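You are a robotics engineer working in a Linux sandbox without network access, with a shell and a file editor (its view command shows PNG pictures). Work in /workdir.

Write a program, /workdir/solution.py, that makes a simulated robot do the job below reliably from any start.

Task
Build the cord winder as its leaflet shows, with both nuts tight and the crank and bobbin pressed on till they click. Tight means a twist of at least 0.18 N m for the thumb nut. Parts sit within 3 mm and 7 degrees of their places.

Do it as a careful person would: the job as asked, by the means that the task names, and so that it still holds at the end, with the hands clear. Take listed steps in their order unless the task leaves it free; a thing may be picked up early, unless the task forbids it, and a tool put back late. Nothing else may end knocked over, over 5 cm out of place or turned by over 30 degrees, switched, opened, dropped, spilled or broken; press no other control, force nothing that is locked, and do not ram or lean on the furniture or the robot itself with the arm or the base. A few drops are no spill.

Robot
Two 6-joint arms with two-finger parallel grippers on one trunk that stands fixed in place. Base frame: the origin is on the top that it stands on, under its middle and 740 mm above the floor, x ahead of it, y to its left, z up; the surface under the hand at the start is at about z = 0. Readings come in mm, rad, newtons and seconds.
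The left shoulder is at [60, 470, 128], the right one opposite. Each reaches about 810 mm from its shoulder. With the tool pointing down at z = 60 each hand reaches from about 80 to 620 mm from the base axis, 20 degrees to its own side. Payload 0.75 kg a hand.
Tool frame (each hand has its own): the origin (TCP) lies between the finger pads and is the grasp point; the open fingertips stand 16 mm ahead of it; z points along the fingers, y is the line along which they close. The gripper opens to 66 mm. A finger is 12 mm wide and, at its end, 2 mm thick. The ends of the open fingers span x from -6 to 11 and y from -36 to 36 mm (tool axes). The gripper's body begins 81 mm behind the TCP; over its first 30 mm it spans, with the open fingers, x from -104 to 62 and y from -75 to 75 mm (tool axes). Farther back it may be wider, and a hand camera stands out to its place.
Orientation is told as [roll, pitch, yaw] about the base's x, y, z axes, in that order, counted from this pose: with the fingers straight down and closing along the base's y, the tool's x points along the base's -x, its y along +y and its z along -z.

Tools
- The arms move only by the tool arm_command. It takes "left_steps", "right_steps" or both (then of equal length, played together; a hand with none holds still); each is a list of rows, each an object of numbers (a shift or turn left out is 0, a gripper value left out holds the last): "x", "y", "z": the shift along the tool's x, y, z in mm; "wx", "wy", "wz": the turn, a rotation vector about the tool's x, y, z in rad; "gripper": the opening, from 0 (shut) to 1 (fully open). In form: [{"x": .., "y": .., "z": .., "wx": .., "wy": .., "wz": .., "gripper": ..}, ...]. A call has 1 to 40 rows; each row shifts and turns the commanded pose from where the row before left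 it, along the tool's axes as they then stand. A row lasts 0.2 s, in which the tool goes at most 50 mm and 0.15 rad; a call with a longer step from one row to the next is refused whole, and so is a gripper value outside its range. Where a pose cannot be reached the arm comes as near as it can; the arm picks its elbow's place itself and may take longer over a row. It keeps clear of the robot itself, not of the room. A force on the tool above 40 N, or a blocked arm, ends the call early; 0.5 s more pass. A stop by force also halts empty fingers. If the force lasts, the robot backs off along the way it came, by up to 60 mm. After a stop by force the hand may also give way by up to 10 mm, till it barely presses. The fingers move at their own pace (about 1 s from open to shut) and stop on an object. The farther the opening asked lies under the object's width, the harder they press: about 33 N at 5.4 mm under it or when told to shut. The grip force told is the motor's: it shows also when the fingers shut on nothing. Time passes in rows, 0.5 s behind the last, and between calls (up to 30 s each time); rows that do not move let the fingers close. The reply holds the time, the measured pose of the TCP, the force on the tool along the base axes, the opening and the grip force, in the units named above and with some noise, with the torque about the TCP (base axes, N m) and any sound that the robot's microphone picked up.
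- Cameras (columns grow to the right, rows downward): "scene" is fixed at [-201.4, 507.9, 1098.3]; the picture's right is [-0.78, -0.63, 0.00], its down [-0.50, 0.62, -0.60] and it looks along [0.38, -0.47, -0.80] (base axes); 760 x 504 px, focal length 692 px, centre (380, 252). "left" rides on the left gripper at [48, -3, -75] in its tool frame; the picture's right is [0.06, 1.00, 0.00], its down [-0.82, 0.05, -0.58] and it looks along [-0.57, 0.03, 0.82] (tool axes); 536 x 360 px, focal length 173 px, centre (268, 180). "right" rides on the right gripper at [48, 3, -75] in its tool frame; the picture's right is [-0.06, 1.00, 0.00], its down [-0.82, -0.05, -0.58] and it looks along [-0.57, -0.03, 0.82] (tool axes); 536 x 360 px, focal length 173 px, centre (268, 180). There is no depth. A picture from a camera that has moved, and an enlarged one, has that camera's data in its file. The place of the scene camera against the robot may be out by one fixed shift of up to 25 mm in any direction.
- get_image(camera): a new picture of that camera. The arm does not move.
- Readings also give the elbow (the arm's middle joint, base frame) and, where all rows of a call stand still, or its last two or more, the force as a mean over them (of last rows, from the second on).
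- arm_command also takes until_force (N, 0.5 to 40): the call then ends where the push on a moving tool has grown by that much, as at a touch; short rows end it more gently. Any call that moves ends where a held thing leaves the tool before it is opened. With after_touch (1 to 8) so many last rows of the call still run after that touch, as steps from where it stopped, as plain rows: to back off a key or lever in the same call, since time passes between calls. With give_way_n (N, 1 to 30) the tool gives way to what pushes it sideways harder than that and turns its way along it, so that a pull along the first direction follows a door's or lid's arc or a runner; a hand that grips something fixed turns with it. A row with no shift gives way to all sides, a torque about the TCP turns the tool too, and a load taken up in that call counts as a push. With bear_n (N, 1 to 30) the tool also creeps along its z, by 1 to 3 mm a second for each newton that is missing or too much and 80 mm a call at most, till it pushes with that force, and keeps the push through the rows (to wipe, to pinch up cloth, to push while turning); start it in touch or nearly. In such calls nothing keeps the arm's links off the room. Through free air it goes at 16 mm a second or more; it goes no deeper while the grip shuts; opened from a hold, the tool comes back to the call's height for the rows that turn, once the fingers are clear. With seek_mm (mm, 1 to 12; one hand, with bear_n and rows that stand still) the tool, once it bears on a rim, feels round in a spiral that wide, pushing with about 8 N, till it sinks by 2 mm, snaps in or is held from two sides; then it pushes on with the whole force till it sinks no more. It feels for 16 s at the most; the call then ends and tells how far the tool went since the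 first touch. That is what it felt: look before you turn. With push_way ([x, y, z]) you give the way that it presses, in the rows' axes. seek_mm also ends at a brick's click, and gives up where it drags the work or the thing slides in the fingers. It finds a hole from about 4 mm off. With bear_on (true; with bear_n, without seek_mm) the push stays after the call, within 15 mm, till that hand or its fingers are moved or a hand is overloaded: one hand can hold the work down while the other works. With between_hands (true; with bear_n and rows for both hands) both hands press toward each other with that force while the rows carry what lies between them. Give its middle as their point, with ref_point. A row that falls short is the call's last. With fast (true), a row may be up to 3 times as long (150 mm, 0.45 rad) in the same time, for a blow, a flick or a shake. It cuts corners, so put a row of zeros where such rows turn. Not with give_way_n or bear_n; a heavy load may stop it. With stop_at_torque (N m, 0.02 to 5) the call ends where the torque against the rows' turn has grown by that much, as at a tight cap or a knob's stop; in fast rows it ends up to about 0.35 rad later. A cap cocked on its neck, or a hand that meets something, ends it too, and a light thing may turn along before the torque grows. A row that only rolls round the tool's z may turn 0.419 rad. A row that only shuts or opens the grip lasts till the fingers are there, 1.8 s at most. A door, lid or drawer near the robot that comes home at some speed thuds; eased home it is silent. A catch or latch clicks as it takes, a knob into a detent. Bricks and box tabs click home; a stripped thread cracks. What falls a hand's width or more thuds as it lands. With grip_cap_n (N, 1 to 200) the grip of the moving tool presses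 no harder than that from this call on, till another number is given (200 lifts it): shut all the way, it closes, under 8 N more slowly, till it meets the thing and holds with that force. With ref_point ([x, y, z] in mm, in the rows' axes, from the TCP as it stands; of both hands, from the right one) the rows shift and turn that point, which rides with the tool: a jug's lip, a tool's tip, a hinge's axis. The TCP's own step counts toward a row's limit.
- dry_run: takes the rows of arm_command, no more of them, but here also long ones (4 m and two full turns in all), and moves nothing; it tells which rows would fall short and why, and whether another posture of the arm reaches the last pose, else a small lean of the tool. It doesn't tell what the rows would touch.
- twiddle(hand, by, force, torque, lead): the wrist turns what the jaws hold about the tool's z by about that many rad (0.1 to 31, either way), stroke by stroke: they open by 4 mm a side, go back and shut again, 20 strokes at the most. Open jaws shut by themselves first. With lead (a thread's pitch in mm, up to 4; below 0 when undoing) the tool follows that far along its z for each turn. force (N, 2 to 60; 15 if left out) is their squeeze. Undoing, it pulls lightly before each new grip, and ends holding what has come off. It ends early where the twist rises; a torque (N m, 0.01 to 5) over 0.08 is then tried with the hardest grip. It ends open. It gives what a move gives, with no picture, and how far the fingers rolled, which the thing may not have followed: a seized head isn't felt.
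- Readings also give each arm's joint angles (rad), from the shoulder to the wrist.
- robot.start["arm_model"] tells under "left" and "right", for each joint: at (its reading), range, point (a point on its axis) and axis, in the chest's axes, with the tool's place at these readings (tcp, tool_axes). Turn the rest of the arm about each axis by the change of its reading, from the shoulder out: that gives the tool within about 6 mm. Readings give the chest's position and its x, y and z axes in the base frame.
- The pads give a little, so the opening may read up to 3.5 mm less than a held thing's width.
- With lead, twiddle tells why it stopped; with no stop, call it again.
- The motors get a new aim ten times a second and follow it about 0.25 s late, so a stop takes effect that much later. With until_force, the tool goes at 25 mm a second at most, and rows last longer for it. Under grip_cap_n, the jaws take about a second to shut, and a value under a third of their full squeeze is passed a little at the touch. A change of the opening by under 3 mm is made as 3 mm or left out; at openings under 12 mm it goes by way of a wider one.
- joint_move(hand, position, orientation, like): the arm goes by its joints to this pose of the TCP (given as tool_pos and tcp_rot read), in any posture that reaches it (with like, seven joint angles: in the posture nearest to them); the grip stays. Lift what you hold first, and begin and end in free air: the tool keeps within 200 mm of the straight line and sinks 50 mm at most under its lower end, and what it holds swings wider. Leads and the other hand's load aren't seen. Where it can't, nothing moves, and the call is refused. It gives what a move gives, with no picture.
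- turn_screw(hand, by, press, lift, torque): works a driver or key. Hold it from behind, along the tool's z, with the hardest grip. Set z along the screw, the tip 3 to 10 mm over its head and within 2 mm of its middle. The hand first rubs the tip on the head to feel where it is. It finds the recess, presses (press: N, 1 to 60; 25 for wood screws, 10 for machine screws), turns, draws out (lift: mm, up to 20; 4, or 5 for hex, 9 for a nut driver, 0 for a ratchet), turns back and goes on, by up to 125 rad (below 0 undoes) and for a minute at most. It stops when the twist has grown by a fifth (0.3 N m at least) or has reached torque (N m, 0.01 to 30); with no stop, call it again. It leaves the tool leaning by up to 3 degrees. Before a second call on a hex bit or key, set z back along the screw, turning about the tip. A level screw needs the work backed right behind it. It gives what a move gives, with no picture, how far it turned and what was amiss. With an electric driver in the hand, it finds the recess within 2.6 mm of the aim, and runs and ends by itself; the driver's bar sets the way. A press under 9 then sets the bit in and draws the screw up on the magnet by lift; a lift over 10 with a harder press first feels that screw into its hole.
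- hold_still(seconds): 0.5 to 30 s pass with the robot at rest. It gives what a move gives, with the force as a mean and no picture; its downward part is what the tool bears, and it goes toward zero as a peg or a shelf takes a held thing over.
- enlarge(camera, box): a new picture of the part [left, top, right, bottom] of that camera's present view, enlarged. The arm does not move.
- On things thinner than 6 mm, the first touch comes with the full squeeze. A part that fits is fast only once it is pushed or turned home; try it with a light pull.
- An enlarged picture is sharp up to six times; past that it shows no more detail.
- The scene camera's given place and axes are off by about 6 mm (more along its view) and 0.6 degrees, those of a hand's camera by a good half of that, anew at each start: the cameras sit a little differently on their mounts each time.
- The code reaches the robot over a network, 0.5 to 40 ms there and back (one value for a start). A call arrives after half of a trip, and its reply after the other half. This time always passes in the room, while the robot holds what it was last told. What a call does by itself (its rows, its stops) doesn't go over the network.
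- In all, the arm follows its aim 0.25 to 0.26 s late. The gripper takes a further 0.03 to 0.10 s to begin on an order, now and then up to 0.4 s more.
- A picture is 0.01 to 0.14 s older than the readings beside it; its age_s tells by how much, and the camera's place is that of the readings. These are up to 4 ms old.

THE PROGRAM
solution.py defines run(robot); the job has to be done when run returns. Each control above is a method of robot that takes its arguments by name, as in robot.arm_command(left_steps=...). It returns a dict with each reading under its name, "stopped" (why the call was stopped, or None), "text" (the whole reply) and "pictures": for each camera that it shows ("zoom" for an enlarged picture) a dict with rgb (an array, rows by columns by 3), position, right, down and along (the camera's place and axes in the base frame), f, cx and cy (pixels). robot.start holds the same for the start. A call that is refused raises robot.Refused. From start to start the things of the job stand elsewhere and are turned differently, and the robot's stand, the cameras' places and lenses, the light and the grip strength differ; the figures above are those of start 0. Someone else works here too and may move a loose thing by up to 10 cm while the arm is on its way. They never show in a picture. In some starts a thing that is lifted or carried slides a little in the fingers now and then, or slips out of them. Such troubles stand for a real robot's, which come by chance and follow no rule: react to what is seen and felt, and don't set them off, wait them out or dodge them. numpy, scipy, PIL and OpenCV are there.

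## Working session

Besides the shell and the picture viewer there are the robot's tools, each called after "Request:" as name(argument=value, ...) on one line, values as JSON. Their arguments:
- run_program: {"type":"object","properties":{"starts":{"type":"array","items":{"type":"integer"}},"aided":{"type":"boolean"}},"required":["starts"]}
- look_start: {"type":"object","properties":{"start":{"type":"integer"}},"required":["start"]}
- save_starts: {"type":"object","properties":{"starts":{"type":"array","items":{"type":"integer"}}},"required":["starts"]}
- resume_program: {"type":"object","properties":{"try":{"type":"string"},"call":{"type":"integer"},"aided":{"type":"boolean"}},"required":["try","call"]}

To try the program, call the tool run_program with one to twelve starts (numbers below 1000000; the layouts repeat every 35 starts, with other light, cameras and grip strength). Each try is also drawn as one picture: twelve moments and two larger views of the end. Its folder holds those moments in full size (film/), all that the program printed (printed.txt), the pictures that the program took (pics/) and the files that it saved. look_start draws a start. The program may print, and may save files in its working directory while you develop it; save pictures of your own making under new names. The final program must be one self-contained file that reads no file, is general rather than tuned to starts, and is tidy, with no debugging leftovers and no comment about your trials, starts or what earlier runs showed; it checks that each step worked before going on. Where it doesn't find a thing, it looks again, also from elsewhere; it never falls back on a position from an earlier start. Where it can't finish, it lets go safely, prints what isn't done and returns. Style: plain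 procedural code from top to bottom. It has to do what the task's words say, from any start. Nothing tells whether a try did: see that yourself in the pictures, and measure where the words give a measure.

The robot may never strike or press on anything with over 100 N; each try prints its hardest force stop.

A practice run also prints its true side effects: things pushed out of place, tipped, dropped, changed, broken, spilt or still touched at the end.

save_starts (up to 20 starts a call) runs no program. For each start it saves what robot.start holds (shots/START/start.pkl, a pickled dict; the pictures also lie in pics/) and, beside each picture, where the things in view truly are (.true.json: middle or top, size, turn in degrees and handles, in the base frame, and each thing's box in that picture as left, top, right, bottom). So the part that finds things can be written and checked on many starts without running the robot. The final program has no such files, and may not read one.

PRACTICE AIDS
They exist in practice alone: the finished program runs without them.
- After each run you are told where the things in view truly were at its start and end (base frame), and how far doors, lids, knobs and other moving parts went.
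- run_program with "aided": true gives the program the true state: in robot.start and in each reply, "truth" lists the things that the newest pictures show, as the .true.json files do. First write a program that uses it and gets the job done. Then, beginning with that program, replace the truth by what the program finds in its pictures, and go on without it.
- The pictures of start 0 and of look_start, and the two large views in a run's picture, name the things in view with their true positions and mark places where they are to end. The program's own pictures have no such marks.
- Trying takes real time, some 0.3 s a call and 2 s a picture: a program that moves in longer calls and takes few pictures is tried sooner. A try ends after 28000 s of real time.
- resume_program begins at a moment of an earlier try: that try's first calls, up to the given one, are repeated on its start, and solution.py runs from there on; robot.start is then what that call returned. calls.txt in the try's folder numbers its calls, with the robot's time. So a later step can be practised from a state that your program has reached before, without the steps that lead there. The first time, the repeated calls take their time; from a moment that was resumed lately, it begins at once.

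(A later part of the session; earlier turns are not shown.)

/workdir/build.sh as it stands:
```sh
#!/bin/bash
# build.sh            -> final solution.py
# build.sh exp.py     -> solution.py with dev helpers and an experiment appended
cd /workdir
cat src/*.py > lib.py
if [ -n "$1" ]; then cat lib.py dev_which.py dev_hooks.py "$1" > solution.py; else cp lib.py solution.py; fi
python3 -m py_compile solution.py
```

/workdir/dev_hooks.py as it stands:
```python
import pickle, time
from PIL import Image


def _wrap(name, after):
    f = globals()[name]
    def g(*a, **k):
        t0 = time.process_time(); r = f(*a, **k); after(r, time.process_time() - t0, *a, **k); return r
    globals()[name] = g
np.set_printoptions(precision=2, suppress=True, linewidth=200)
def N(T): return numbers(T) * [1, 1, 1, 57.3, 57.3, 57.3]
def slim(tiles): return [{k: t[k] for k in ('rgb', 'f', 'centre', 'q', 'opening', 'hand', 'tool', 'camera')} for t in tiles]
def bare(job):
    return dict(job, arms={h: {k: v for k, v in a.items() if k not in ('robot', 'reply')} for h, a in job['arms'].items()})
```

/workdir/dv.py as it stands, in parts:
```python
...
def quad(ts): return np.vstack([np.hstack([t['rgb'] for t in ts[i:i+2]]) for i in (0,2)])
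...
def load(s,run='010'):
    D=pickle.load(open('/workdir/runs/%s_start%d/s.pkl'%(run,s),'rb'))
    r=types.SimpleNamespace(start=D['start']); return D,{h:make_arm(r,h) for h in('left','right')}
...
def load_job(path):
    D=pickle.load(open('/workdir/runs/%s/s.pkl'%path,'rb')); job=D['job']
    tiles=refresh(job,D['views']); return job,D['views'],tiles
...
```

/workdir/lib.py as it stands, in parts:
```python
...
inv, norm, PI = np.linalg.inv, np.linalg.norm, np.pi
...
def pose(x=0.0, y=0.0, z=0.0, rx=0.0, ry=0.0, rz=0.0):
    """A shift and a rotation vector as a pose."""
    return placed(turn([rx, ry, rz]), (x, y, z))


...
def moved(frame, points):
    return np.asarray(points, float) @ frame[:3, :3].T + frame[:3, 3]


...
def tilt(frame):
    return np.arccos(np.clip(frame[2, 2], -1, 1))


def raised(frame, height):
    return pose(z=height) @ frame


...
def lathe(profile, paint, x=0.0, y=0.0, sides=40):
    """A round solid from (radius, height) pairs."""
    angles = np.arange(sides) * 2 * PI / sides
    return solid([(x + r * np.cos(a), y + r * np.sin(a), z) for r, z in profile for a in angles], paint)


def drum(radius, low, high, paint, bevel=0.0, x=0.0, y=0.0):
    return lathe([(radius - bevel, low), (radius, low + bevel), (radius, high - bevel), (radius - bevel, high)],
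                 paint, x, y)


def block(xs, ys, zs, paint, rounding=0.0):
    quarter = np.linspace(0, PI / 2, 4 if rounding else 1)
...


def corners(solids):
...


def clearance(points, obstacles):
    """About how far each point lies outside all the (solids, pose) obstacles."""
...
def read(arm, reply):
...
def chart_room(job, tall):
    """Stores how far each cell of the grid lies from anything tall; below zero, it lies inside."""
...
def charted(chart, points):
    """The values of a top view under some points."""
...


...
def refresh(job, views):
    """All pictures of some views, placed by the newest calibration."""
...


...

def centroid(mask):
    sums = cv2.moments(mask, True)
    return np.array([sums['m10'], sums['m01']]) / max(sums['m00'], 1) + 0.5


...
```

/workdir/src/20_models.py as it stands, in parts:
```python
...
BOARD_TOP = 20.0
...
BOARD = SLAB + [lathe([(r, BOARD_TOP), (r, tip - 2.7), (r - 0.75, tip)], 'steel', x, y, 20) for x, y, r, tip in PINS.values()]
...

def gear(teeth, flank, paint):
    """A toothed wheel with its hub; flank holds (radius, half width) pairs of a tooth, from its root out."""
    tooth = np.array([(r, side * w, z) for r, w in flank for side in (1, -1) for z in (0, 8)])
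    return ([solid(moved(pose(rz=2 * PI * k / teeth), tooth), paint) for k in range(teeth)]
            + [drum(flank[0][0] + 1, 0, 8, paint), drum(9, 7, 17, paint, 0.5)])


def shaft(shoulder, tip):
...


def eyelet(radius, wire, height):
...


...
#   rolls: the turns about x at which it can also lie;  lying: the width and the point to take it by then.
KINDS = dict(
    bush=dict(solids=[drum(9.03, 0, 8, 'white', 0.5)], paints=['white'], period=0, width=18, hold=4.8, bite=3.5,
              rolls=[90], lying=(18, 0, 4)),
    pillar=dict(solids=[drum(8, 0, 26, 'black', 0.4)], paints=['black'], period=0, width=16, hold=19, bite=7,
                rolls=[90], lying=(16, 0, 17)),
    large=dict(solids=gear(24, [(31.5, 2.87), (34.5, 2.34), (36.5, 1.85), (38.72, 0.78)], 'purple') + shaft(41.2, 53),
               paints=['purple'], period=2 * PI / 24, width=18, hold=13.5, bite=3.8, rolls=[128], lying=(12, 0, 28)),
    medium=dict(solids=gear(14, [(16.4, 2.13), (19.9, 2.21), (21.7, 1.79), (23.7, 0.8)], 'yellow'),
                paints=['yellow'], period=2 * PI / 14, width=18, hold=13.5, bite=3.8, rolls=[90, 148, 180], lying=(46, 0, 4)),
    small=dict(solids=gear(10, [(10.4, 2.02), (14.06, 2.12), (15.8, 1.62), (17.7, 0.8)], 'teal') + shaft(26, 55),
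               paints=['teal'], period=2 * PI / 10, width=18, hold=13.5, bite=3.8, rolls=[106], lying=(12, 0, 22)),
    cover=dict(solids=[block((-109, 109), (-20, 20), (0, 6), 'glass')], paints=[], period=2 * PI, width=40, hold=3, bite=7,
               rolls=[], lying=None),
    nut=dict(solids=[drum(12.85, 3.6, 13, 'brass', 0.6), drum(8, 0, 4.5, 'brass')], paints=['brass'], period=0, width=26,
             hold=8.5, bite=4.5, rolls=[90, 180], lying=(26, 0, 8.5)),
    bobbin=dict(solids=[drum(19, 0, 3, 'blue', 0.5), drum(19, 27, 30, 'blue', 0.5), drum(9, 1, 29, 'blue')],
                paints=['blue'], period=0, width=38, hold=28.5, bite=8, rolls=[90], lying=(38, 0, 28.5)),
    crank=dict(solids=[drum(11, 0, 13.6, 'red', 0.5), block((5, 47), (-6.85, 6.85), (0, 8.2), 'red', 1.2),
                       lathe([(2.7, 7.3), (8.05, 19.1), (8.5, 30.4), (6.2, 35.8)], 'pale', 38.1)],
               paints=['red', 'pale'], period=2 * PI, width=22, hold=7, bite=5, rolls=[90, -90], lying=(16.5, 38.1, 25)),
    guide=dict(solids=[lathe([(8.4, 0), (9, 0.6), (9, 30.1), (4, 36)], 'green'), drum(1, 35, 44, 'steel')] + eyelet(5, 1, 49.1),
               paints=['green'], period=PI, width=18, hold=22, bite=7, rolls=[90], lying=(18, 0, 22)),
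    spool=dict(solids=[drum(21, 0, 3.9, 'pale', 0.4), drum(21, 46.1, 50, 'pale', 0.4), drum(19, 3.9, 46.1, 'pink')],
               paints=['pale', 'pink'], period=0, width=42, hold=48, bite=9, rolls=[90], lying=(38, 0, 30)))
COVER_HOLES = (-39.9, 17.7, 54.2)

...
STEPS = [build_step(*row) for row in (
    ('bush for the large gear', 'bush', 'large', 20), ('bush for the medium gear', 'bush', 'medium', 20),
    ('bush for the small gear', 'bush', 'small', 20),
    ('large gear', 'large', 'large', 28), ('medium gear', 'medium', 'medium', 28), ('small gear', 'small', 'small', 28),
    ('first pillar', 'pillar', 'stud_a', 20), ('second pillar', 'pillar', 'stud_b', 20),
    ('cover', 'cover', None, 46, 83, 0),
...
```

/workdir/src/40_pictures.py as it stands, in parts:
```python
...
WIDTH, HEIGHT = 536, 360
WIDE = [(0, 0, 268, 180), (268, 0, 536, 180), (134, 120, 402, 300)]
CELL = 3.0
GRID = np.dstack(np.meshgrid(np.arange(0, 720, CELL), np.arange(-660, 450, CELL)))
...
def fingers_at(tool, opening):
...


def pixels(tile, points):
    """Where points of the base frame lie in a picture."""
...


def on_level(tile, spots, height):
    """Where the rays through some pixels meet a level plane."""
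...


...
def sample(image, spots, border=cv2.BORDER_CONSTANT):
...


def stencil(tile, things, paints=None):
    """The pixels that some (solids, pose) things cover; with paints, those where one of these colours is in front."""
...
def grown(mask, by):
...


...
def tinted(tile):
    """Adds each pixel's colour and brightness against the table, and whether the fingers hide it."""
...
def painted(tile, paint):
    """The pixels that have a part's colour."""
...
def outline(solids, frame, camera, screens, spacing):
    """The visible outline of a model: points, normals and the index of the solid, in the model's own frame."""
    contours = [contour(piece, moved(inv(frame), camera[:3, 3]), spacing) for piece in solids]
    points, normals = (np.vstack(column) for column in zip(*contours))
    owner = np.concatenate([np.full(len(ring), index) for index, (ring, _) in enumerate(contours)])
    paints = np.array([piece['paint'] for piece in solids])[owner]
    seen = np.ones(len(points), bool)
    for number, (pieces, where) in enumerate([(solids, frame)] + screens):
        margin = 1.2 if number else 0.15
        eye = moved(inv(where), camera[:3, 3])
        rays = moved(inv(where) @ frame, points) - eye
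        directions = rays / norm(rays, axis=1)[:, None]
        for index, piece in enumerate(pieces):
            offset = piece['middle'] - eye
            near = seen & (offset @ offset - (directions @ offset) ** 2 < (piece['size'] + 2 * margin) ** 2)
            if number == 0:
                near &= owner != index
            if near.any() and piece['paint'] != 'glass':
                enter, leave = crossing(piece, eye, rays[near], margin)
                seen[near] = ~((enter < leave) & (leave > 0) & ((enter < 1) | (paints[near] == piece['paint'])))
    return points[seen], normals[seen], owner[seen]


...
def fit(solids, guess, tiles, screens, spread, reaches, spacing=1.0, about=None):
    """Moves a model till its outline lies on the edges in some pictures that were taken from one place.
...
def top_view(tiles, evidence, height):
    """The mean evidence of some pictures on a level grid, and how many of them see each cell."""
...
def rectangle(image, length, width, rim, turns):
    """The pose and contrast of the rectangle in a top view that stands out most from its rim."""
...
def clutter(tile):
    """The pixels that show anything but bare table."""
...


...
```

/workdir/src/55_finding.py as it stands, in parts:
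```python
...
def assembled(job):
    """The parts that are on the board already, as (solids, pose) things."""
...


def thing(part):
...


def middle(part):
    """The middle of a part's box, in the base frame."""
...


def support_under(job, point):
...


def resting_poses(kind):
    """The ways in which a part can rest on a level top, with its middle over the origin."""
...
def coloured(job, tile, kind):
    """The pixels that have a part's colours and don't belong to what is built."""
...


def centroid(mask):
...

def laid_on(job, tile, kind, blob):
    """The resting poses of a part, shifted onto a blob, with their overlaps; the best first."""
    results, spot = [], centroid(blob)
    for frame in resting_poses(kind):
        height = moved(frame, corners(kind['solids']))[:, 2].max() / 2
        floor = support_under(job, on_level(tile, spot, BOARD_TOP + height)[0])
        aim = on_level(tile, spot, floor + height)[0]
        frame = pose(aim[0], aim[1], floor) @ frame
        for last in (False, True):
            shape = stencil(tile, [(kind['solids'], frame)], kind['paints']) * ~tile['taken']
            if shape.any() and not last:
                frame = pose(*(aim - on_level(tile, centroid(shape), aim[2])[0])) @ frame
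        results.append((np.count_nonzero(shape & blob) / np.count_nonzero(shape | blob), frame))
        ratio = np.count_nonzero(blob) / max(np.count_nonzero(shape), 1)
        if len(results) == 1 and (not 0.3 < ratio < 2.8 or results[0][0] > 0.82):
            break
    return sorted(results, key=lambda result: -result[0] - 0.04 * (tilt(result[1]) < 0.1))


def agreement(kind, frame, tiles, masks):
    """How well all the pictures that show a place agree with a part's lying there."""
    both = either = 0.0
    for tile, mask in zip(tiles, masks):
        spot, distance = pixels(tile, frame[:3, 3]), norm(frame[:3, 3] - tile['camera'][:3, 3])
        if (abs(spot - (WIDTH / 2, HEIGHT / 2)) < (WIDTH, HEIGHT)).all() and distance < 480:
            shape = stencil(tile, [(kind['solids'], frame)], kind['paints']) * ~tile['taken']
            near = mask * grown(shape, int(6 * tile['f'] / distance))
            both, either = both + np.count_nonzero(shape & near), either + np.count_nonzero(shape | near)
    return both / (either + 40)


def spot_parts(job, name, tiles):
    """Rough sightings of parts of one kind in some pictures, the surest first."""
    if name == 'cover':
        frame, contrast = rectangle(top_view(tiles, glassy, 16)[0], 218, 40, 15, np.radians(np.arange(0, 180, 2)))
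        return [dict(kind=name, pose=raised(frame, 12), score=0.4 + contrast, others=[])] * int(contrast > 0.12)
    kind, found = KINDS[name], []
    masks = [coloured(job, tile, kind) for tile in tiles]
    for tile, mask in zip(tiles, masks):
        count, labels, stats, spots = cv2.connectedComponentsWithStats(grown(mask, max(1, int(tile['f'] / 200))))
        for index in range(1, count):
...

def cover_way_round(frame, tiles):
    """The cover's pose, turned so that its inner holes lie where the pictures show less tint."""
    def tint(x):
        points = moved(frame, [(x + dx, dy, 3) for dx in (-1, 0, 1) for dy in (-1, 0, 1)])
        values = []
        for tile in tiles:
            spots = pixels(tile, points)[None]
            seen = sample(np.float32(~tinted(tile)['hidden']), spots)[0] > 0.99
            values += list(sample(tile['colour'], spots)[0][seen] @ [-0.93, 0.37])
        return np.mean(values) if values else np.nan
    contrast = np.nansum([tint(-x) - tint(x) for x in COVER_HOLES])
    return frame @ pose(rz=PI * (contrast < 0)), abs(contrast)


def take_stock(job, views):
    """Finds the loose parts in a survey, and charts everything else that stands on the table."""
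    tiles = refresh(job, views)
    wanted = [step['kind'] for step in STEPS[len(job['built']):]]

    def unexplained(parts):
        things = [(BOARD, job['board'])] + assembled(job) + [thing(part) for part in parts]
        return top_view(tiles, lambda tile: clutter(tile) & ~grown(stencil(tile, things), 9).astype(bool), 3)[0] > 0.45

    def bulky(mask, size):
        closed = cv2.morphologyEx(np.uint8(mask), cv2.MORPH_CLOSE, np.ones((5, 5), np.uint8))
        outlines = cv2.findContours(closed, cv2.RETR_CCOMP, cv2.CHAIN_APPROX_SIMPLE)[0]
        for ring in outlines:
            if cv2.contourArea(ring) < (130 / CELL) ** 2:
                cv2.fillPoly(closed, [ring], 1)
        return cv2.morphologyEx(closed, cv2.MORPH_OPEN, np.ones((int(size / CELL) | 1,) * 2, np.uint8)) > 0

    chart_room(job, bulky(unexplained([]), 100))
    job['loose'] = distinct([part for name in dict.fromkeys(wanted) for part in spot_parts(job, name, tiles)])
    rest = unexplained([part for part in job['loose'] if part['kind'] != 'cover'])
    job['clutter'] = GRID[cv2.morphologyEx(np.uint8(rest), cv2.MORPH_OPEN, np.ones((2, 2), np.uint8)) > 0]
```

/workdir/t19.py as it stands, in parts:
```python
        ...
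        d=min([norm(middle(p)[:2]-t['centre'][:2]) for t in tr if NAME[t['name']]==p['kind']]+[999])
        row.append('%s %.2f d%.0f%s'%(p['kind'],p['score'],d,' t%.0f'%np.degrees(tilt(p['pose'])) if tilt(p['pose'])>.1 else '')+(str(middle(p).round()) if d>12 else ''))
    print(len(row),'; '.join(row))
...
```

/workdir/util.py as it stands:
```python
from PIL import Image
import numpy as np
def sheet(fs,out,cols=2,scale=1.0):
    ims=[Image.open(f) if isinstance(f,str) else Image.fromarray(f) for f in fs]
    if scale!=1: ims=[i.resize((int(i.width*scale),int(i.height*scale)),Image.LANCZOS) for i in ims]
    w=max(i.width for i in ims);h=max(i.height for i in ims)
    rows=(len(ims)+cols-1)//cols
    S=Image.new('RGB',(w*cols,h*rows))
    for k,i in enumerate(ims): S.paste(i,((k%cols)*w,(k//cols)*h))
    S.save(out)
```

View /workdir/pics/a.png

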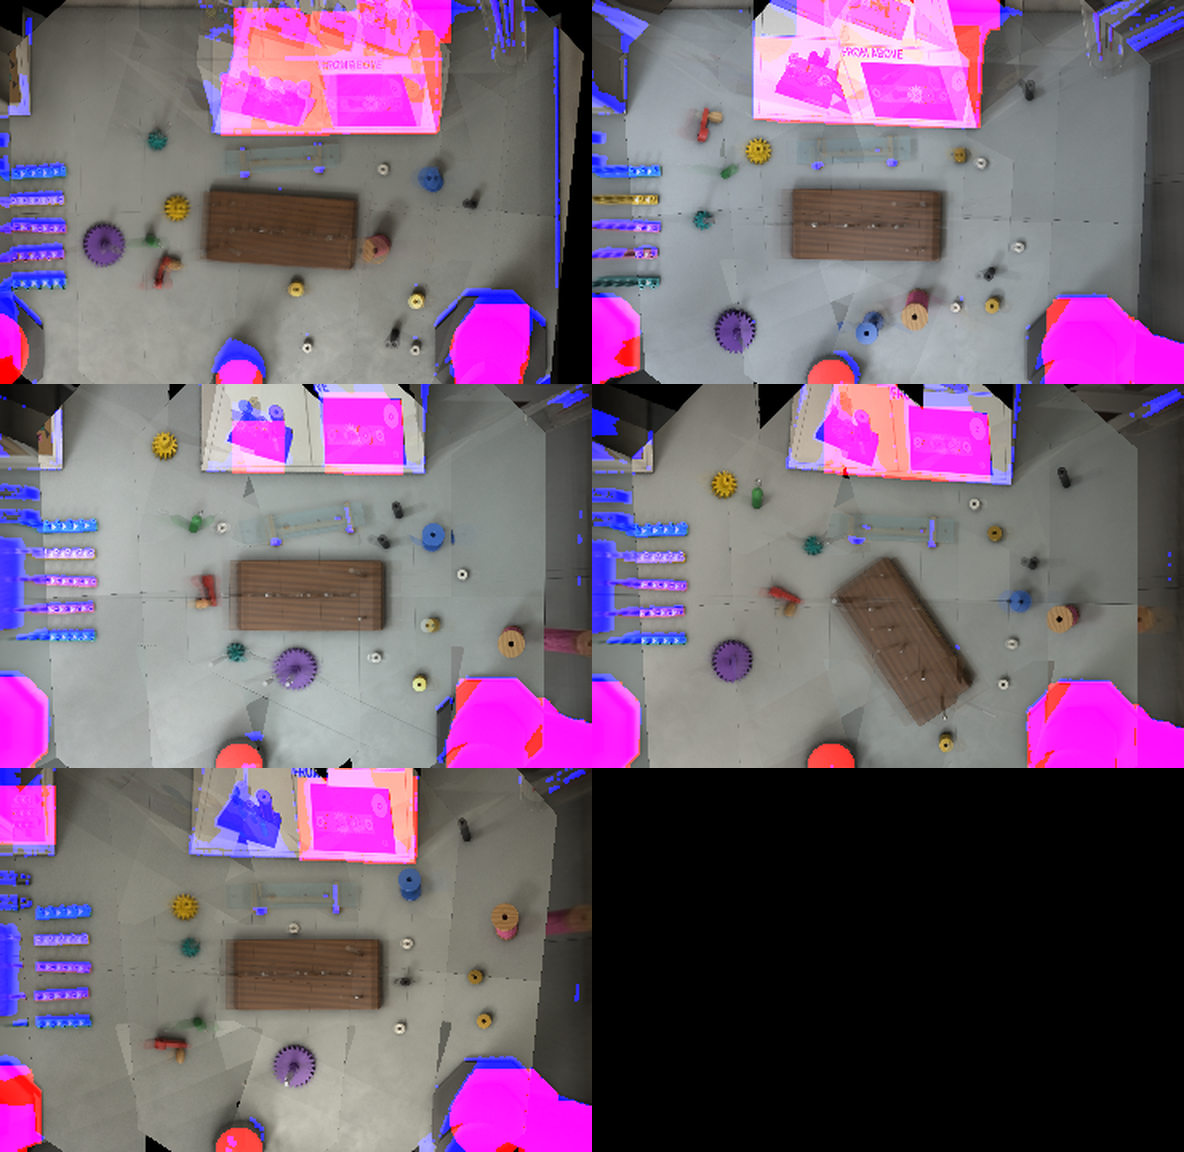

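```bash
cd /workdir && python3 - <<'EOF'
p='/workdir/src/55_finding.py'; s=open(p).read()
a=s.index("def laid_on("); 
s=s[:a]+'''def laid_on(job, tile, kind, blob):
    """The resting poses of a part that cover a blob best, shifted onto it."""
    results, spot = [], centroid(blob)
    for frame in resting_poses(kind):
        height = moved(frame, corners(kind['solids']))[:, 2].max() / 2
        floor = support_under(job, on_level(tile, spot, BOARD_TOP + height)[0])
        aim = on_level(tile, spot, floor + height)[0]
        frame = pose(aim[0], aim[1], floor) @ frame
        for last in (False, True):
            shape = stencil(tile, [(kind['solids'], frame)], kind['paints']) * ~tile['taken']
            if shape.any() and not last:
                frame = pose(*(aim - on_level(tile, centroid(shape), aim[2])[0])) @ frame
        results.append((np.count_nonzero(shape & blob) / max(np.count_nonzero(shape | blob), 1), frame))
        ratio = np.count_nonzero(blob) / max(np.count_nonzero(shape), 1)
        if len(results) == 1 and (not 0.25 < ratio < 2.8 or results[0][0] > 0.85):
            break
    results.sort(key=lambda result: -result[0] - 0.2 * (tilt(result[1]) < 0.1 and kind['period'] <= PI))
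    return [frame for overlap, frame in results[:4] if overlap > max(0.3, results[0][0] - 0.15)]


def agreement(kind, frame, tiles, masks):
    """How well the colours of all the pictures that show a place agree with a part's lying there."""
    both = either = 0.0
    for tile, mask in zip(tiles, masks):
        spot, distance = pixels(tile, frame[:3, 3]), norm(frame[:3, 3] - tile['camera'][:3, 3])
        if (abs(spot - (WIDTH / 2, HEIGHT / 2)) < (WIDTH, HEIGHT)).all() and distance < 480:
            shape = stencil(tile, [(kind['solids'], frame)], kind['paints']) * ~tile['taken']
            near = mask * grown(shape, int(6 * tile['f'] / distance))
            both, either = both + np.count_nonzero(shape & near), either + np.count_nonzero(shape | near)
    return both / (either + 40)


def fit_part(kind, guess, tiles, screens, spread, reach, about=None):
    """A part's pose from its edges, and how well they bear it out."""
    reaches = [reach / 1.8 ** k for k in range(6) if reach / 1.8 ** k > 0.9] + [0.6]
    frame, support, _ = fit(kind['solids'], guess, tiles, screens, spread, reaches, 0.6, about)
    return frame, support.sum() / (len(support) + 15)


def fit_resting(job, name, guesses, tiles, reach, turns):
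    """The best fit of a loose part from some guesses, each with some turns about its axis."""
    kind, fits = KINDS[name], []
    for guess in guesses:
        screens = assembled(job) + [(BOARD, job['board'])] * int(support_under(job, guess[:3, 3]) == 0)
        lying = tilt(guess) > 0.1
        spread = [5, 5, 1.5] + [0.1 if lying else 0.012] * 2 + [0.15]
        for k in range(turns if 0 < kind['period'] <= PI else 1):
            turned = guess @ pose(rz=k * kind['period'] / turns)
            frame, support = fit_part(kind, turned, tiles, screens, spread, reach, pose(*middle(dict(kind=name, pose=guess))))
            fits.append((frame, support - 0.04 * lying))
        if max(support for _, support in fits) > 0.78:
            break
    return max(fits, key=lambda result: result[1])


def spot_parts(job, name, views):
    """Sightings of parts of one kind in some views, the surest first."""
    tiles = [tile for view in views for tile in view]
    if name == 'cover':
        frame, contrast = rectangle(top_view(tiles, glassy, 16)[0], 218, 40, 15, np.radians(np.arange(0, 180, 2)))
        return [dict(kind=name, pose=raised(frame, 12), score=1.2 + contrast)] * int(contrast > 0.12)
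    kind, found, blobs = KINDS[name], [], []
    masks = [coloured(job, tile, kind) for tile in tiles]
    for tile, mask in zip(tiles, masks):
        count, labels, stats, spots = cv2.connectedComponentsWithStats(grown(mask, max(1, int(tile['f'] / 200))))
        for index in range(1, count):
            point = on_level(tile, spots[index], 15)[0]
            distance = norm(point - tile['camera'][:3, 3])
            if 100 < stats[index, 4] * (distance / tile['f']) ** 2 < 9000 and distance < 440 and point[0] > 0:
                blobs.append((distance, point, tile, mask * (labels == index)))
    for _, point, tile, blob in sorted(blobs, key=lambda entry: entry[0]):
        if any(part['score'] > 1.35 and clearance(point[None], [thing(part)])[0] < 15 for part in found):
            continue
        guesses = laid_on(job, tile, kind, blob)
        if guesses and agreement(kind, guesses[0], tiles, masks) > 0.2:
            frame, support = fit_resting(job, name, guesses, next(view for view in views if any(t is tile for t in view)), 4, 3)
            colours = agreement(kind, frame, tiles, masks)
            if support > 0.45 and colours > 0.25:
                found.append(dict(kind=name, pose=frame, score=support + colours, support=support))
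    return distinct(found)


def distinct(parts):
    """The surest of all sightings that claim the same place."""
    kept = []
    for part in sorted(parts, key=lambda part: -part['score']):
        if all(clearance(middle(a)[None], [thing(b)])[0] > 9 for other in kept for a, b in ((part, other), (other, part))):
            kept.append(part)
    return kept


'''+s[s.index("def cover_way_round"):s.index("def take_stock")]+'''def take_stock(job, views):
    """Finds the loose parts in a survey, and charts everything else that stands on the table."""
    tiles = refresh(job, views)
    wanted = [step['kind'] for step in STEPS[len(job['built']):]]
    parts = distinct([part for name in dict.fromkeys(wanted) for part in spot_parts(job, name, views)])
    known = [(BOARD, job['board'])] + assembled(job) + [thing(part) for part in parts if part['kind'] != 'cover']
    for tile in tiles:
        tile['other'] = clutter(tile) & (grown(stencil(tile, known), 9) == 0)
    other, _ = top_view(tiles, lambda tile: tile['other'], 3)
    # Leaflets, walls and the robot are wide, and have less colour than the flat things that lie about.
    dull, count = top_view(tiles, lambda tile: tile['other'] & (tile['strength'] < 0.5), 0)
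    _, labels, stats, _ = cv2.connectedComponentsWithStats(grown(np.uint8((dull > 0.3) | (count < 0.02)), 1))
    wide = np.uint8((stats[labels, 2:4].min(2) * CELL > 60) & (labels > 0))
    tall = grown(1 - grown(1 - grown(wide, 14), 23), 8) > 0
    chart_room(job, tall)
    job['clutter'] = GRID[cv2.morphologyEx(np.uint8(other > 0.45), cv2.MORPH_OPEN, np.ones((2, 2), np.uint8)) > 0]
    job['loose'] = [part for part in parts if charted(job['room'], middle(part))[0] > -5]
'''
open(p,'w').write(s)
EOF
./build.sh; sed -i "s/row.append('%s %.2f d%.0f%s'%(p\['kind'\],p\['score'\],d,/row.append('%s %.2f(%.2f) d%.0f%s'%(p['kind'],p['score'],p.get('support',0),d,/" t19.py; python3 t19.py
```

```text
2 16.3s
18 bobbin 1.69(0.76) d5; large 1.68(0.83) d4; medium 1.63(0.82) d4; cover 1.59(0.00) d4; spool 1.58(0.77) d4; nut 1.55(0.68) d3; crank 1.53(0.75) d4 t89; small 1.52(0.77) d5; guide 1.47(0.71) d4; nut 1.46(0.69) d4; pillar 1.45(0.64) d6; bush 1.26(0.71) d4 t82; pillar 1.21(0.60) d9; spool 1.09(0.46) d747 t89[549. 423.  21.]; bush 1.09(0.66) d4; spool 1.02(0.50) d91[ 299. -185.   45.]; crank 1.01(0.47) d347[ 335. -187.   38.]; pillar 0.94(0.52) d408 t93[360.  14.   8.]
6 12.6s
17 spool 1.68(0.81) d2; bobbin 1.63(0.82) d2; medium 1.62(0.77) d7; nut 1.60(0.73) d5; nut 1.60(0.73) d1; crank 1.59(0.75) d9 t87; guide 1.57(0.77) d7; cover 1.54(0.00) d8; pillar 1.53(0.76) d5; small 1.52(0.77) d7; pillar 1.38(0.75) d2; bush 1.31(0.74) d3; nut 1.21(0.56) d591 t86[342. 347.  13.]; bush 1.21(0.66) d4 t87; bush 0.99(0.52) d5 t91; crank 0.84(0.47) d247[346.  21.  38.]; pillar 0.77(0.48) d153 t93[ 334. -210.    8.]
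11 14.2s
19 bobbin 1.74(0.81) d8; medium 1.68(0.81) d13[599. 140.   7.]; spool 1.67(0.78) d3; large 1.63(0.76) d7; crank 1.61(0.78) d12 t86; pillar 1.57(0.77) d8; guide 1.54(0.74) d10; nut 1.53(0.72) d5; cover 1.53(0.00) d8; nut 1.49(0.76) d5; pillar 1.48(0.76) d8; small 1.43(0.78) d9; pillar 1.25(0.49) d449 t95[ 23. -46.   8.]; bush 1.23(0.65) d4 t97; bush 1.07(0.50) d132 t86[568.  65.   9.]; medium 1.04(0.50) d261 t84[395. 323.  23.]; bush 1.02(0.61) d11; bush 1.00(0.60) d6; pillar 0.90(0.57) d124 t92[ 288. -270.    8.]
14 9.1s
19 bobbin 1.71(0.80) d3; nut 1.65(0.76) d2; nut 1.64(0.75) d4; medium 1.64(0.81) d8; spool 1.63(0.78) d4; guide 1.62(0.75) d6; crank 1.60(0.77) d4 t89; pillar 1.58(0.77) d5; small 1.53(0.80) d5; cover 1.53(0.00) d3; large 1.37(0.54) d5; pillar 1.36(0.71) d4; bush 1.27(0.72) d4; bush 1.14(0.62) d5; pillar 1.12(0.53) d499 t88[  7. -44.   8.]; bush 1.03(0.56) d2; pillar 0.85(0.47) d228 t90[ 182. -261.    8.]; crank 0.82(0.49) d137 t86[314. -39.  31.]; crank 0.76(0.48) d191 t97[345. -89.  31.]
15 7.9s
18 bobbin 1.76(0.82) d10; spool 1.71(0.82) d11; large 1.67(0.78) d8; nut 1.65(0.74) d9; crank 1.63(0.77) d7 t91; nut 1.63(0.76) d10; medium 1.61(0.78) d11; pillar 1.55(0.77) d12[ 588. -427.   13.]; cover 1.55(0.00) d11; guide 1.53(0.74) d8; small 1.51(0.78) d9; pillar 1.38(0.73) d9; bush 1.28(0.71) d10; bush 1.25(0.70) d8; bush 1.12(0.60) d9 t92; spool 0.87(0.52) d505 t86[360.  -1.  20.]; crank 0.84(0.50) d175[309.   4.  37.]; spool 0.80(0.45) d428 t85[365. -78.  40.]
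```

View /workdir/pics/a.png

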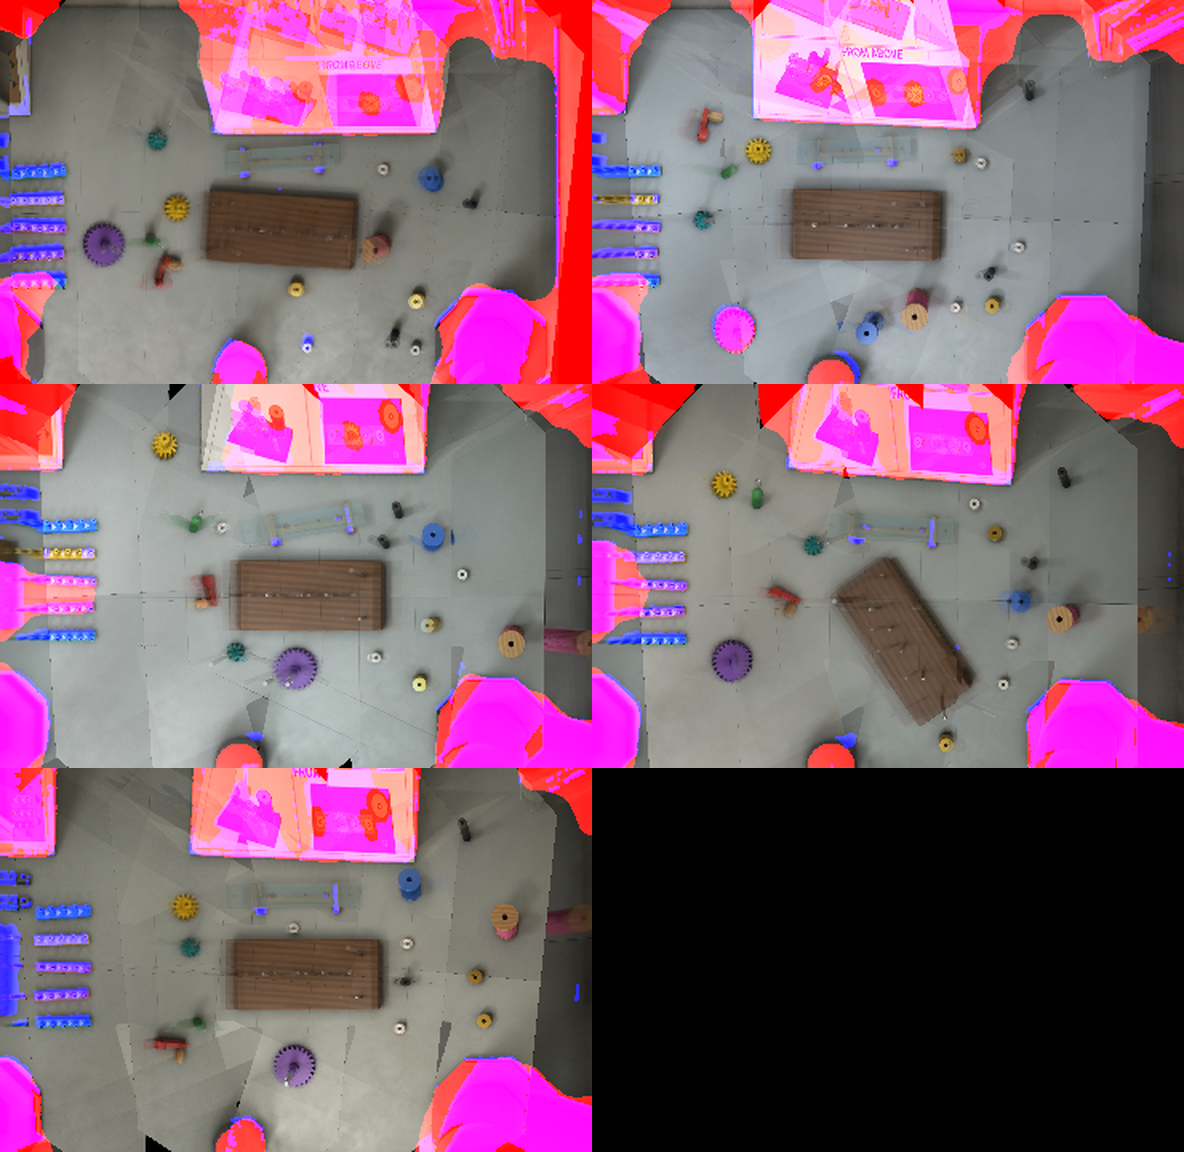

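```bash
cd /workdir && cat > t20.py <<'EOF'
from dv import *
S=pickle.load(open('runs/013_start2/shots.pkl','rb'))
NAME={'white bush':'bush','medium gear':'medium','black pillar':'pillar','cord spool':'spool','thumb nut':'nut','empty bobbin':'bobbin'}
TOP=dict(bush=8,medium=17,pillar=26,spool=50,nut=13,bobbin=30)
for n,k in NAME.items():
    acc=0; rs=np.arange(2.5,KINDS[k]['width']/2+0.6,0.05)
    for s in S:
        if s['name']!=n: continue
        t=s['tiles'][0]; t['fingers']=fingers_at(t['tool'],t['opening']); c=s['truth']['centre']
        T,sup=max((fit_part(KINDS[k],pose(c[0]+dx,c[1]+dy,0,rz=a),[t],[],[6,6,1.5,.01,.01,.15],5) for dx in(-3,3) for dy in(-3,3) for a in (0,.15,.3)[:1+2*(k=='medium')]),key=lambda r:r[1])
        a=np.linspace(0,2*PI,180)[:,None]
        P=np.stack([rs*np.cos(a),rs*np.sin(a),0*a*rs+TOP[k]],-1)
        v=sample(np.sqrt(t['rgb'].astype(np.float32)+8),pixels(t,moved(T,P)),cv2.BORDER_REPLICATE)
        acc=acc+np.sqrt(norm(np.gradient(cv2.blur(v,(1,7)),axis=1),axis=2)).mean(0)
    pk=[(round(rs[i],2),round(acc[i]/np.median(acc),1)) for i in range(1,len(rs)-1) if acc[i]>acc[i-1] and acc[i]>acc[i+1] and acc[i]>1.3*np.median(acc)]
    print(k,[(float(a),float(b)) for a,b in pk])
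EOF
python3 t20.py
```

```text
bush [(2.75, 3.5999999046325684), (3.2, 5.099999904632568), (3.5, 2.4000000953674316), (3.95, 5.900000095367432), (8.5, 5.800000190734863), (9.0, 4.400000095367432), (9.3, 2.4000000953674316)]
medium [(3.2, 4.800000190734863), (3.95, 6.599999904632568), (8.5, 5.699999809265137), (8.95, 3.0999999046325684), (9.2, 2.5)]
pillar [(2.6, 1.7000000476837158), (2.75, 1.7000000476837158), (3.35, 2.0), (4.05, 3.700000047683716), (7.55, 3.200000047683716), (7.95, 2.9000000953674316)]
spool [(2.75, 2.0999999046325684), (3.35, 2.5999999046325684), (3.8, 2.9000000953674316), (4.3, 5.699999809265137), (4.8, 3.4000000953674316), (5.15, 5.0), (20.45, 4.0), (20.9, 3.0999999046325684)]
nut [(2.7, 3.700000047683716), (2.95, 3.0999999046325684), (3.2, 3.799999952316284), (4.05, 5.099999904632568), (12.45, 3.700000047683716), (13.45, 1.7000000476837158)]
bobbin [(2.85, 2.200000047683716), (3.5, 3.0), (4.15, 4.400000095367432), (4.9, 5.0), (18.5, 4.599999904632568), (18.9, 4.099999904632568)]
```

```bash
cd /workdir && python3 - <<'EOF'
p='/workdir/src/40_pictures.py'; s=open(p).read()
s=s.replace("((enter < 1) | (paints[near] == piece['paint']))","((enter < 0.996) | (paints[near] == piece['paint']))")
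s=s.replace("WIDE = [(0, 0, 268, 180), (268, 0, 536, 180), (134, 120, 402, 300)]","WIDE = [(0, 0, 268, 180), (268, 0, 536, 180), (134, 0, 402, 180), (134, 120, 402, 300)]")
open(p,'w').write(s)
p='/workdir/src/20_models.py'; s=open(p).read()
s=s.replace('''def gear(''','''def rims(height, *radii):
    """Circles on a part's top that show as edges but hide nothing."""
    return [drum(radius, height - 0.02, height, 'glass') for radius in radii]


def gear(''',1)
a=s.index("KINDS = dict("); b=s.index("COVER_HOLES")
s=s[:a]+'''KINDS = dict(
    bush=dict(solids=[drum(9.03, 0, 8, 'white', 0.5)] + rims(8, 3.97, 8.52),
              paints=['white'], period=0, width=18, hold=4.8, bite=3.5, rolls=[90], lying=(18, 0, 4)),
    pillar=dict(solids=[drum(8, 0, 26, 'black', 0.45)] + rims(26, 4.03, 7.55),
                paints=['black'], period=0, width=16, hold=19, bite=7, rolls=[90], lying=(16, 0, 17)),
    large=dict(solids=gear(24, [(31.5, 2.87), (34.5, 2.34), (36.5, 1.85), (38.72, 0.78)], 'purple') + shaft(41.2, 53),
               paints=['purple'], period=2 * PI / 24, width=18, hold=13.5, bite=3.8, rolls=[128], lying=(12, 0, 28)),
    medium=dict(solids=gear(14, [(16.4, 2.13), (19.9, 2.21), (21.7, 1.79), (23.7, 0.8)], 'yellow') + rims(17, 3.97, 8.5),
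                paints=['yellow'], period=2 * PI / 14, width=18, hold=13.5, bite=3.8, rolls=[90, 148, 180], lying=(46, 0, 4)),
    small=dict(solids=gear(10, [(10.4, 2.02), (14.06, 2.12), (15.8, 1.62), (17.7, 0.8)], 'teal') + shaft(26, 55),
               paints=['teal'], period=2 * PI / 10, width=18, hold=13.5, bite=3.8, rolls=[106], lying=(12, 0, 22)),
    cover=dict(solids=[block((-109, 109), (-20, 20), (0, 6), 'glass')],
               paints=[], period=2 * PI, width=40, hold=3, bite=7, rolls=[], lying=None),
    nut=dict(solids=[drum(12.85, 3.6, 13, 'brass', 0.6), drum(8, 0, 4.5, 'brass')] + rims(13, 4.03),
             paints=['brass'], period=0, width=26, hold=8.5, bite=4.5, rolls=[90, 180], lying=(26, 0, 8.5)),
    bobbin=dict(solids=[drum(19, 0, 3, 'blue', 0.5), drum(19, 27, 30, 'blue', 0.5), drum(9, 1, 29, 'blue')] + rims(30, 4.92, 18.5),
                paints=['blue'], period=0, width=38, hold=28.5, bite=8, rolls=[90], lying=(38, 0, 28.5)),
    crank=dict(solids=[drum(11, 0, 13.6, 'red', 0.5), block((5, 47), (-6.85, 6.85), (0, 8.2), 'red', 1.2),
                       lathe([(2.7, 7.3), (8.05, 19.1), (8.5, 30.4), (6.2, 35.8)], 'pale', 38.1)],
               paints=['red', 'pale'], period=2 * PI, width=22, hold=7, bite=5, rolls=[90, -90], lying=(16.5, 38.1, 25)),
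    guide=dict(solids=[lathe([(8.4, 0), (9, 0.6), (9, 30.1), (4, 36)], 'green'), drum(1, 35, 44, 'steel')] + eyelet(5, 1, 49.1),
               paints=['green'], period=PI, width=18, hold=22, bite=7, rolls=[90], lying=(18, 0, 22)),
    spool=dict(solids=[drum(21, 0, 3.9, 'pale', 0.4), drum(21, 46.1, 50, 'pale', 0.4), drum(19, 3.9, 46.1, 'pink')] + rims(50, 5.15),
               paints=['pale', 'pink'], period=0, width=42, hold=48, bite=9, rolls=[90], lying=(38, 0, 30)))
'''+s[b:]
open(p,'w').write(s)
EOF
./build.sh; python3 t19.py; cat > t21.py <<'EOF'
from dv import *
job,views,tiles=load_job('012_start2'); job['built']=[]
ims=[]
for c in ([64,-330,4],[69,-129,4],[394,-274,4]):
  ts=sorted(tiles,key=lambda t:norm(t['camera'][:3,3]-c)); n=0
  for t in ts:
    u=pixels(t,np.array(c)).astype(int)
    if 20<u[0]<516 and 20<u[1]<340 and n<4 and not tinted(t)['hidden'][u[1],u[0]]:
        n+=1; sl=np.s_[max(0,u[1]-30):u[1]+30,max(0,u[0]-30):u[0]+30]
        ims+=[t['rgb'][sl],np.uint8(np.dstack([np.clip(t['light'][sl]*400+100,0,255)]*2+[painted(t,'white')[sl]*255]))]
sheet(ims,'pics/a.png',8,2.5)
EOF
python3 t21.py
```

```text
2 18.2s
17 large 1.68(0.83) d4; bobbin 1.63(0.69) d5; cover 1.59(0.00) d4; nut 1.57(0.70) d3; medium 1.57(0.76) d4; crank 1.53(0.75) d4 t89; small 1.52(0.77) d5; spool 1.51(0.70) d4; nut 1.48(0.70) d4; guide 1.47(0.71) d4; pillar 1.43(0.64) d6; bush 1.27(0.73) d4 t82; pillar 1.19(0.58) d4 t91; bush 1.08(0.67) d4; bush 1.02(0.65) d3; crank 1.01(0.46) d347[ 335. -187.   38.]; pillar 0.92(0.49) d407 t89[360.  12.   8.]
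6 11.3s
17 spool 1.66(0.79) d2; bobbin 1.60(0.79) d3; nut 1.59(0.73) d1; crank 1.59(0.75) d9 t87; medium 1.59(0.74) d7; nut 1.58(0.71) d5; guide 1.57(0.77) d7; cover 1.54(0.00) d8; small 1.52(0.77) d7; pillar 1.50(0.73) d5; pillar 1.38(0.75) d2; bush 1.23(0.68) d4 t94; bush 1.23(0.66) d3; bush 1.19(0.58) d2 t92; nut 1.17(0.52) d591 t86[342. 347.  13.]; crank 0.83(0.46) d247[346.  21.  38.]; pillar 0.74(0.46) d154 t94[ 335. -209.    8.]
11 11.2s
19 bobbin 1.66(0.73) d7; medium 1.63(0.76) d13[599. 140.   7.]; large 1.63(0.76) d7; crank 1.61(0.78) d12 t86; spool 1.60(0.71) d3; guide 1.54(0.74) d10; nut 1.54(0.72) d5; cover 1.53(0.00) d8; pillar 1.52(0.72) d8; pillar 1.46(0.73) d8; small 1.43(0.78) d9; nut 1.39(0.67) d6; bush 1.26(0.67) d4 t97; pillar 1.22(0.47) d448 t92[ 23. -47.   8.]; bush 1.14(0.71) d12[446.  33.   3.]; bush 1.13(0.57) d133 t86[568.  65.   9.]; bush 1.05(0.66) d6; medium 1.02(0.48) d261 t83[395. 323.  23.]; pillar 0.89(0.55) d125 t92[ 287. -270.    8.]
14 9.6s
18 bobbin 1.64(0.74) d3; nut 1.63(0.75) d1; nut 1.62(0.74) d4; guide 1.62(0.75) d6; crank 1.60(0.77) d4 t89; medium 1.60(0.78) d8; spool 1.57(0.71) d3; pillar 1.55(0.74) d5; small 1.53(0.80) d5; cover 1.53(0.00) d3; pillar 1.37(0.72) d4; large 1.37(0.54) d5; bush 1.22(0.62) d3 t105; bush 1.17(0.66) d5; bush 1.10(0.64) d2; pillar 1.10(0.51) d499 t88[  6. -44.   8.]; crank 0.82(0.49) d137 t86[314. -39.  31.]; crank 0.76(0.48) d191 t97[345. -89.  31.]
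15 8.4s
16 bobbin 1.68(0.74) d10; spool 1.68(0.78) d11; large 1.67(0.78) d8; crank 1.63(0.77) d7 t91; nut 1.62(0.72) d9; nut 1.61(0.75) d10; medium 1.56(0.73) d11; cover 1.55(0.00) d11; guide 1.53(0.73) d8; pillar 1.53(0.76) d12; small 1.51(0.78) d9; pillar 1.36(0.72) d9; bush 1.32(0.72) d10; bush 1.18(0.72) d9; bush 1.13(0.61) d9; crank 0.84(0.50) d175[309.   4.  37.]
```

View /workdir/pics/a.png

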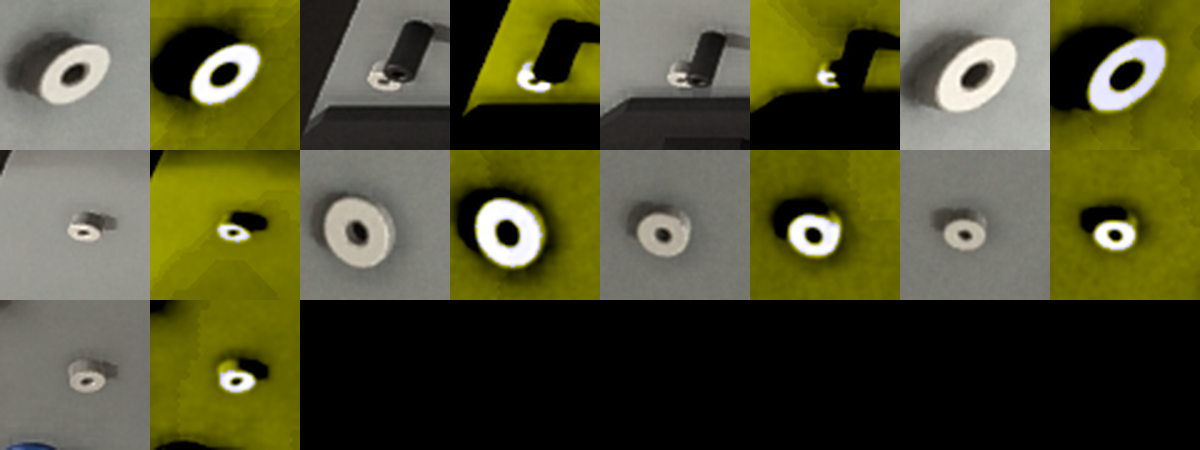

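```bash
cd /workdir && python3 - <<'EOF'
p='/workdir/src/20_models.py'; s=open(p).read()
s=s.replace("bush=dict(solids=[drum(9.03, 0, 8, 'white', 0.5)] + rims(8, 3.97, 8.52),","bush=dict(solids=[drum(9.03, 0, 8, 'flank', 0.5), drum(8.52, 7.9, 8, 'white'), drum(3.97, 8, 8.02, 'hole')],")
open(p,'w').write(s)
p='/workdir/src/55_finding.py'; s=open(p).read()
s=s.replace("stencil(tile, [(kind['solids'], frame)], kind['paints']) * ~tile['taken']","expected(tile, kind, frame)")
s=s.replace('''def centroid(''','''def expected(tile, kind, frame):
    """The pixels that would have a part's colours if it lay there. A bush's flank is bright only when it faces up."""
    return stencil(tile, [(kind['solids'], frame)], kind['paints'] + ['flank'] * int(tilt(frame) > 0.5)) * ~tile['taken']


def centroid(''')
s=s.replace("support - 0.04 * lying))","support - 0.1 * (lying and name != 'crank')))")
open(p,'w').write(s)
EOF
./build.sh; cat > t22.py <<'EOF'
from dv import *
import lib
s=6
D,_=load(s); arms,B=pickle.load(open('cal_%d.pkl'%s,'rb')); job=dict(arms=arms,board=B,top=66,built=[]); views=D['survey']; refresh(job,views)
f=lib.fit_resting
def g(job,name,gs,tiles,*a):
    r=f(job,name,gs,tiles,*a); print([(x[:3,3].round(),round(np.degrees(tilt(x)))) for x in gs],r[0][:3,3],r[1]); return r
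lib.fit_resting=g
print([(p['pose'][:3,3],p['score']) for p in spot_parts(job,'large',views)])
sheet([quad(v) for v in views[3:]],'pics/a.png',2,0.6)
EOF
python3 t22.py
```

```text
[(array([143., 176.,  35.]), 128), (array([137., 175.,  35.]), 128), (array([140., 175.,  35.]), 128)] [140.28 176.53  35.99] 0.20768826627952944
[(array([100., 187.,   0.]), 0), (array([127., 196.,  35.]), 128), (array([135., 200.,  35.]), 128), (array([128., 197.,  35.]), 128)] [ 99.22 184.29  -1.37] 0.4066129267168399
[(array([ 518., -131.,   35.]), 128), (array([ 511., -122.,   35.]), 128), (array([ 511., -122.,   35.]), 128)] [ 509.83 -122.61   33.82] 0.18722005171503595
[(array([547.,  54.,  35.]), 128), (array([548.,  55.,  35.]), 128), (array([545.,  53.,  35.]), 128)] [548.86  51.41  36.37] 0.3045220448550252
[]
```

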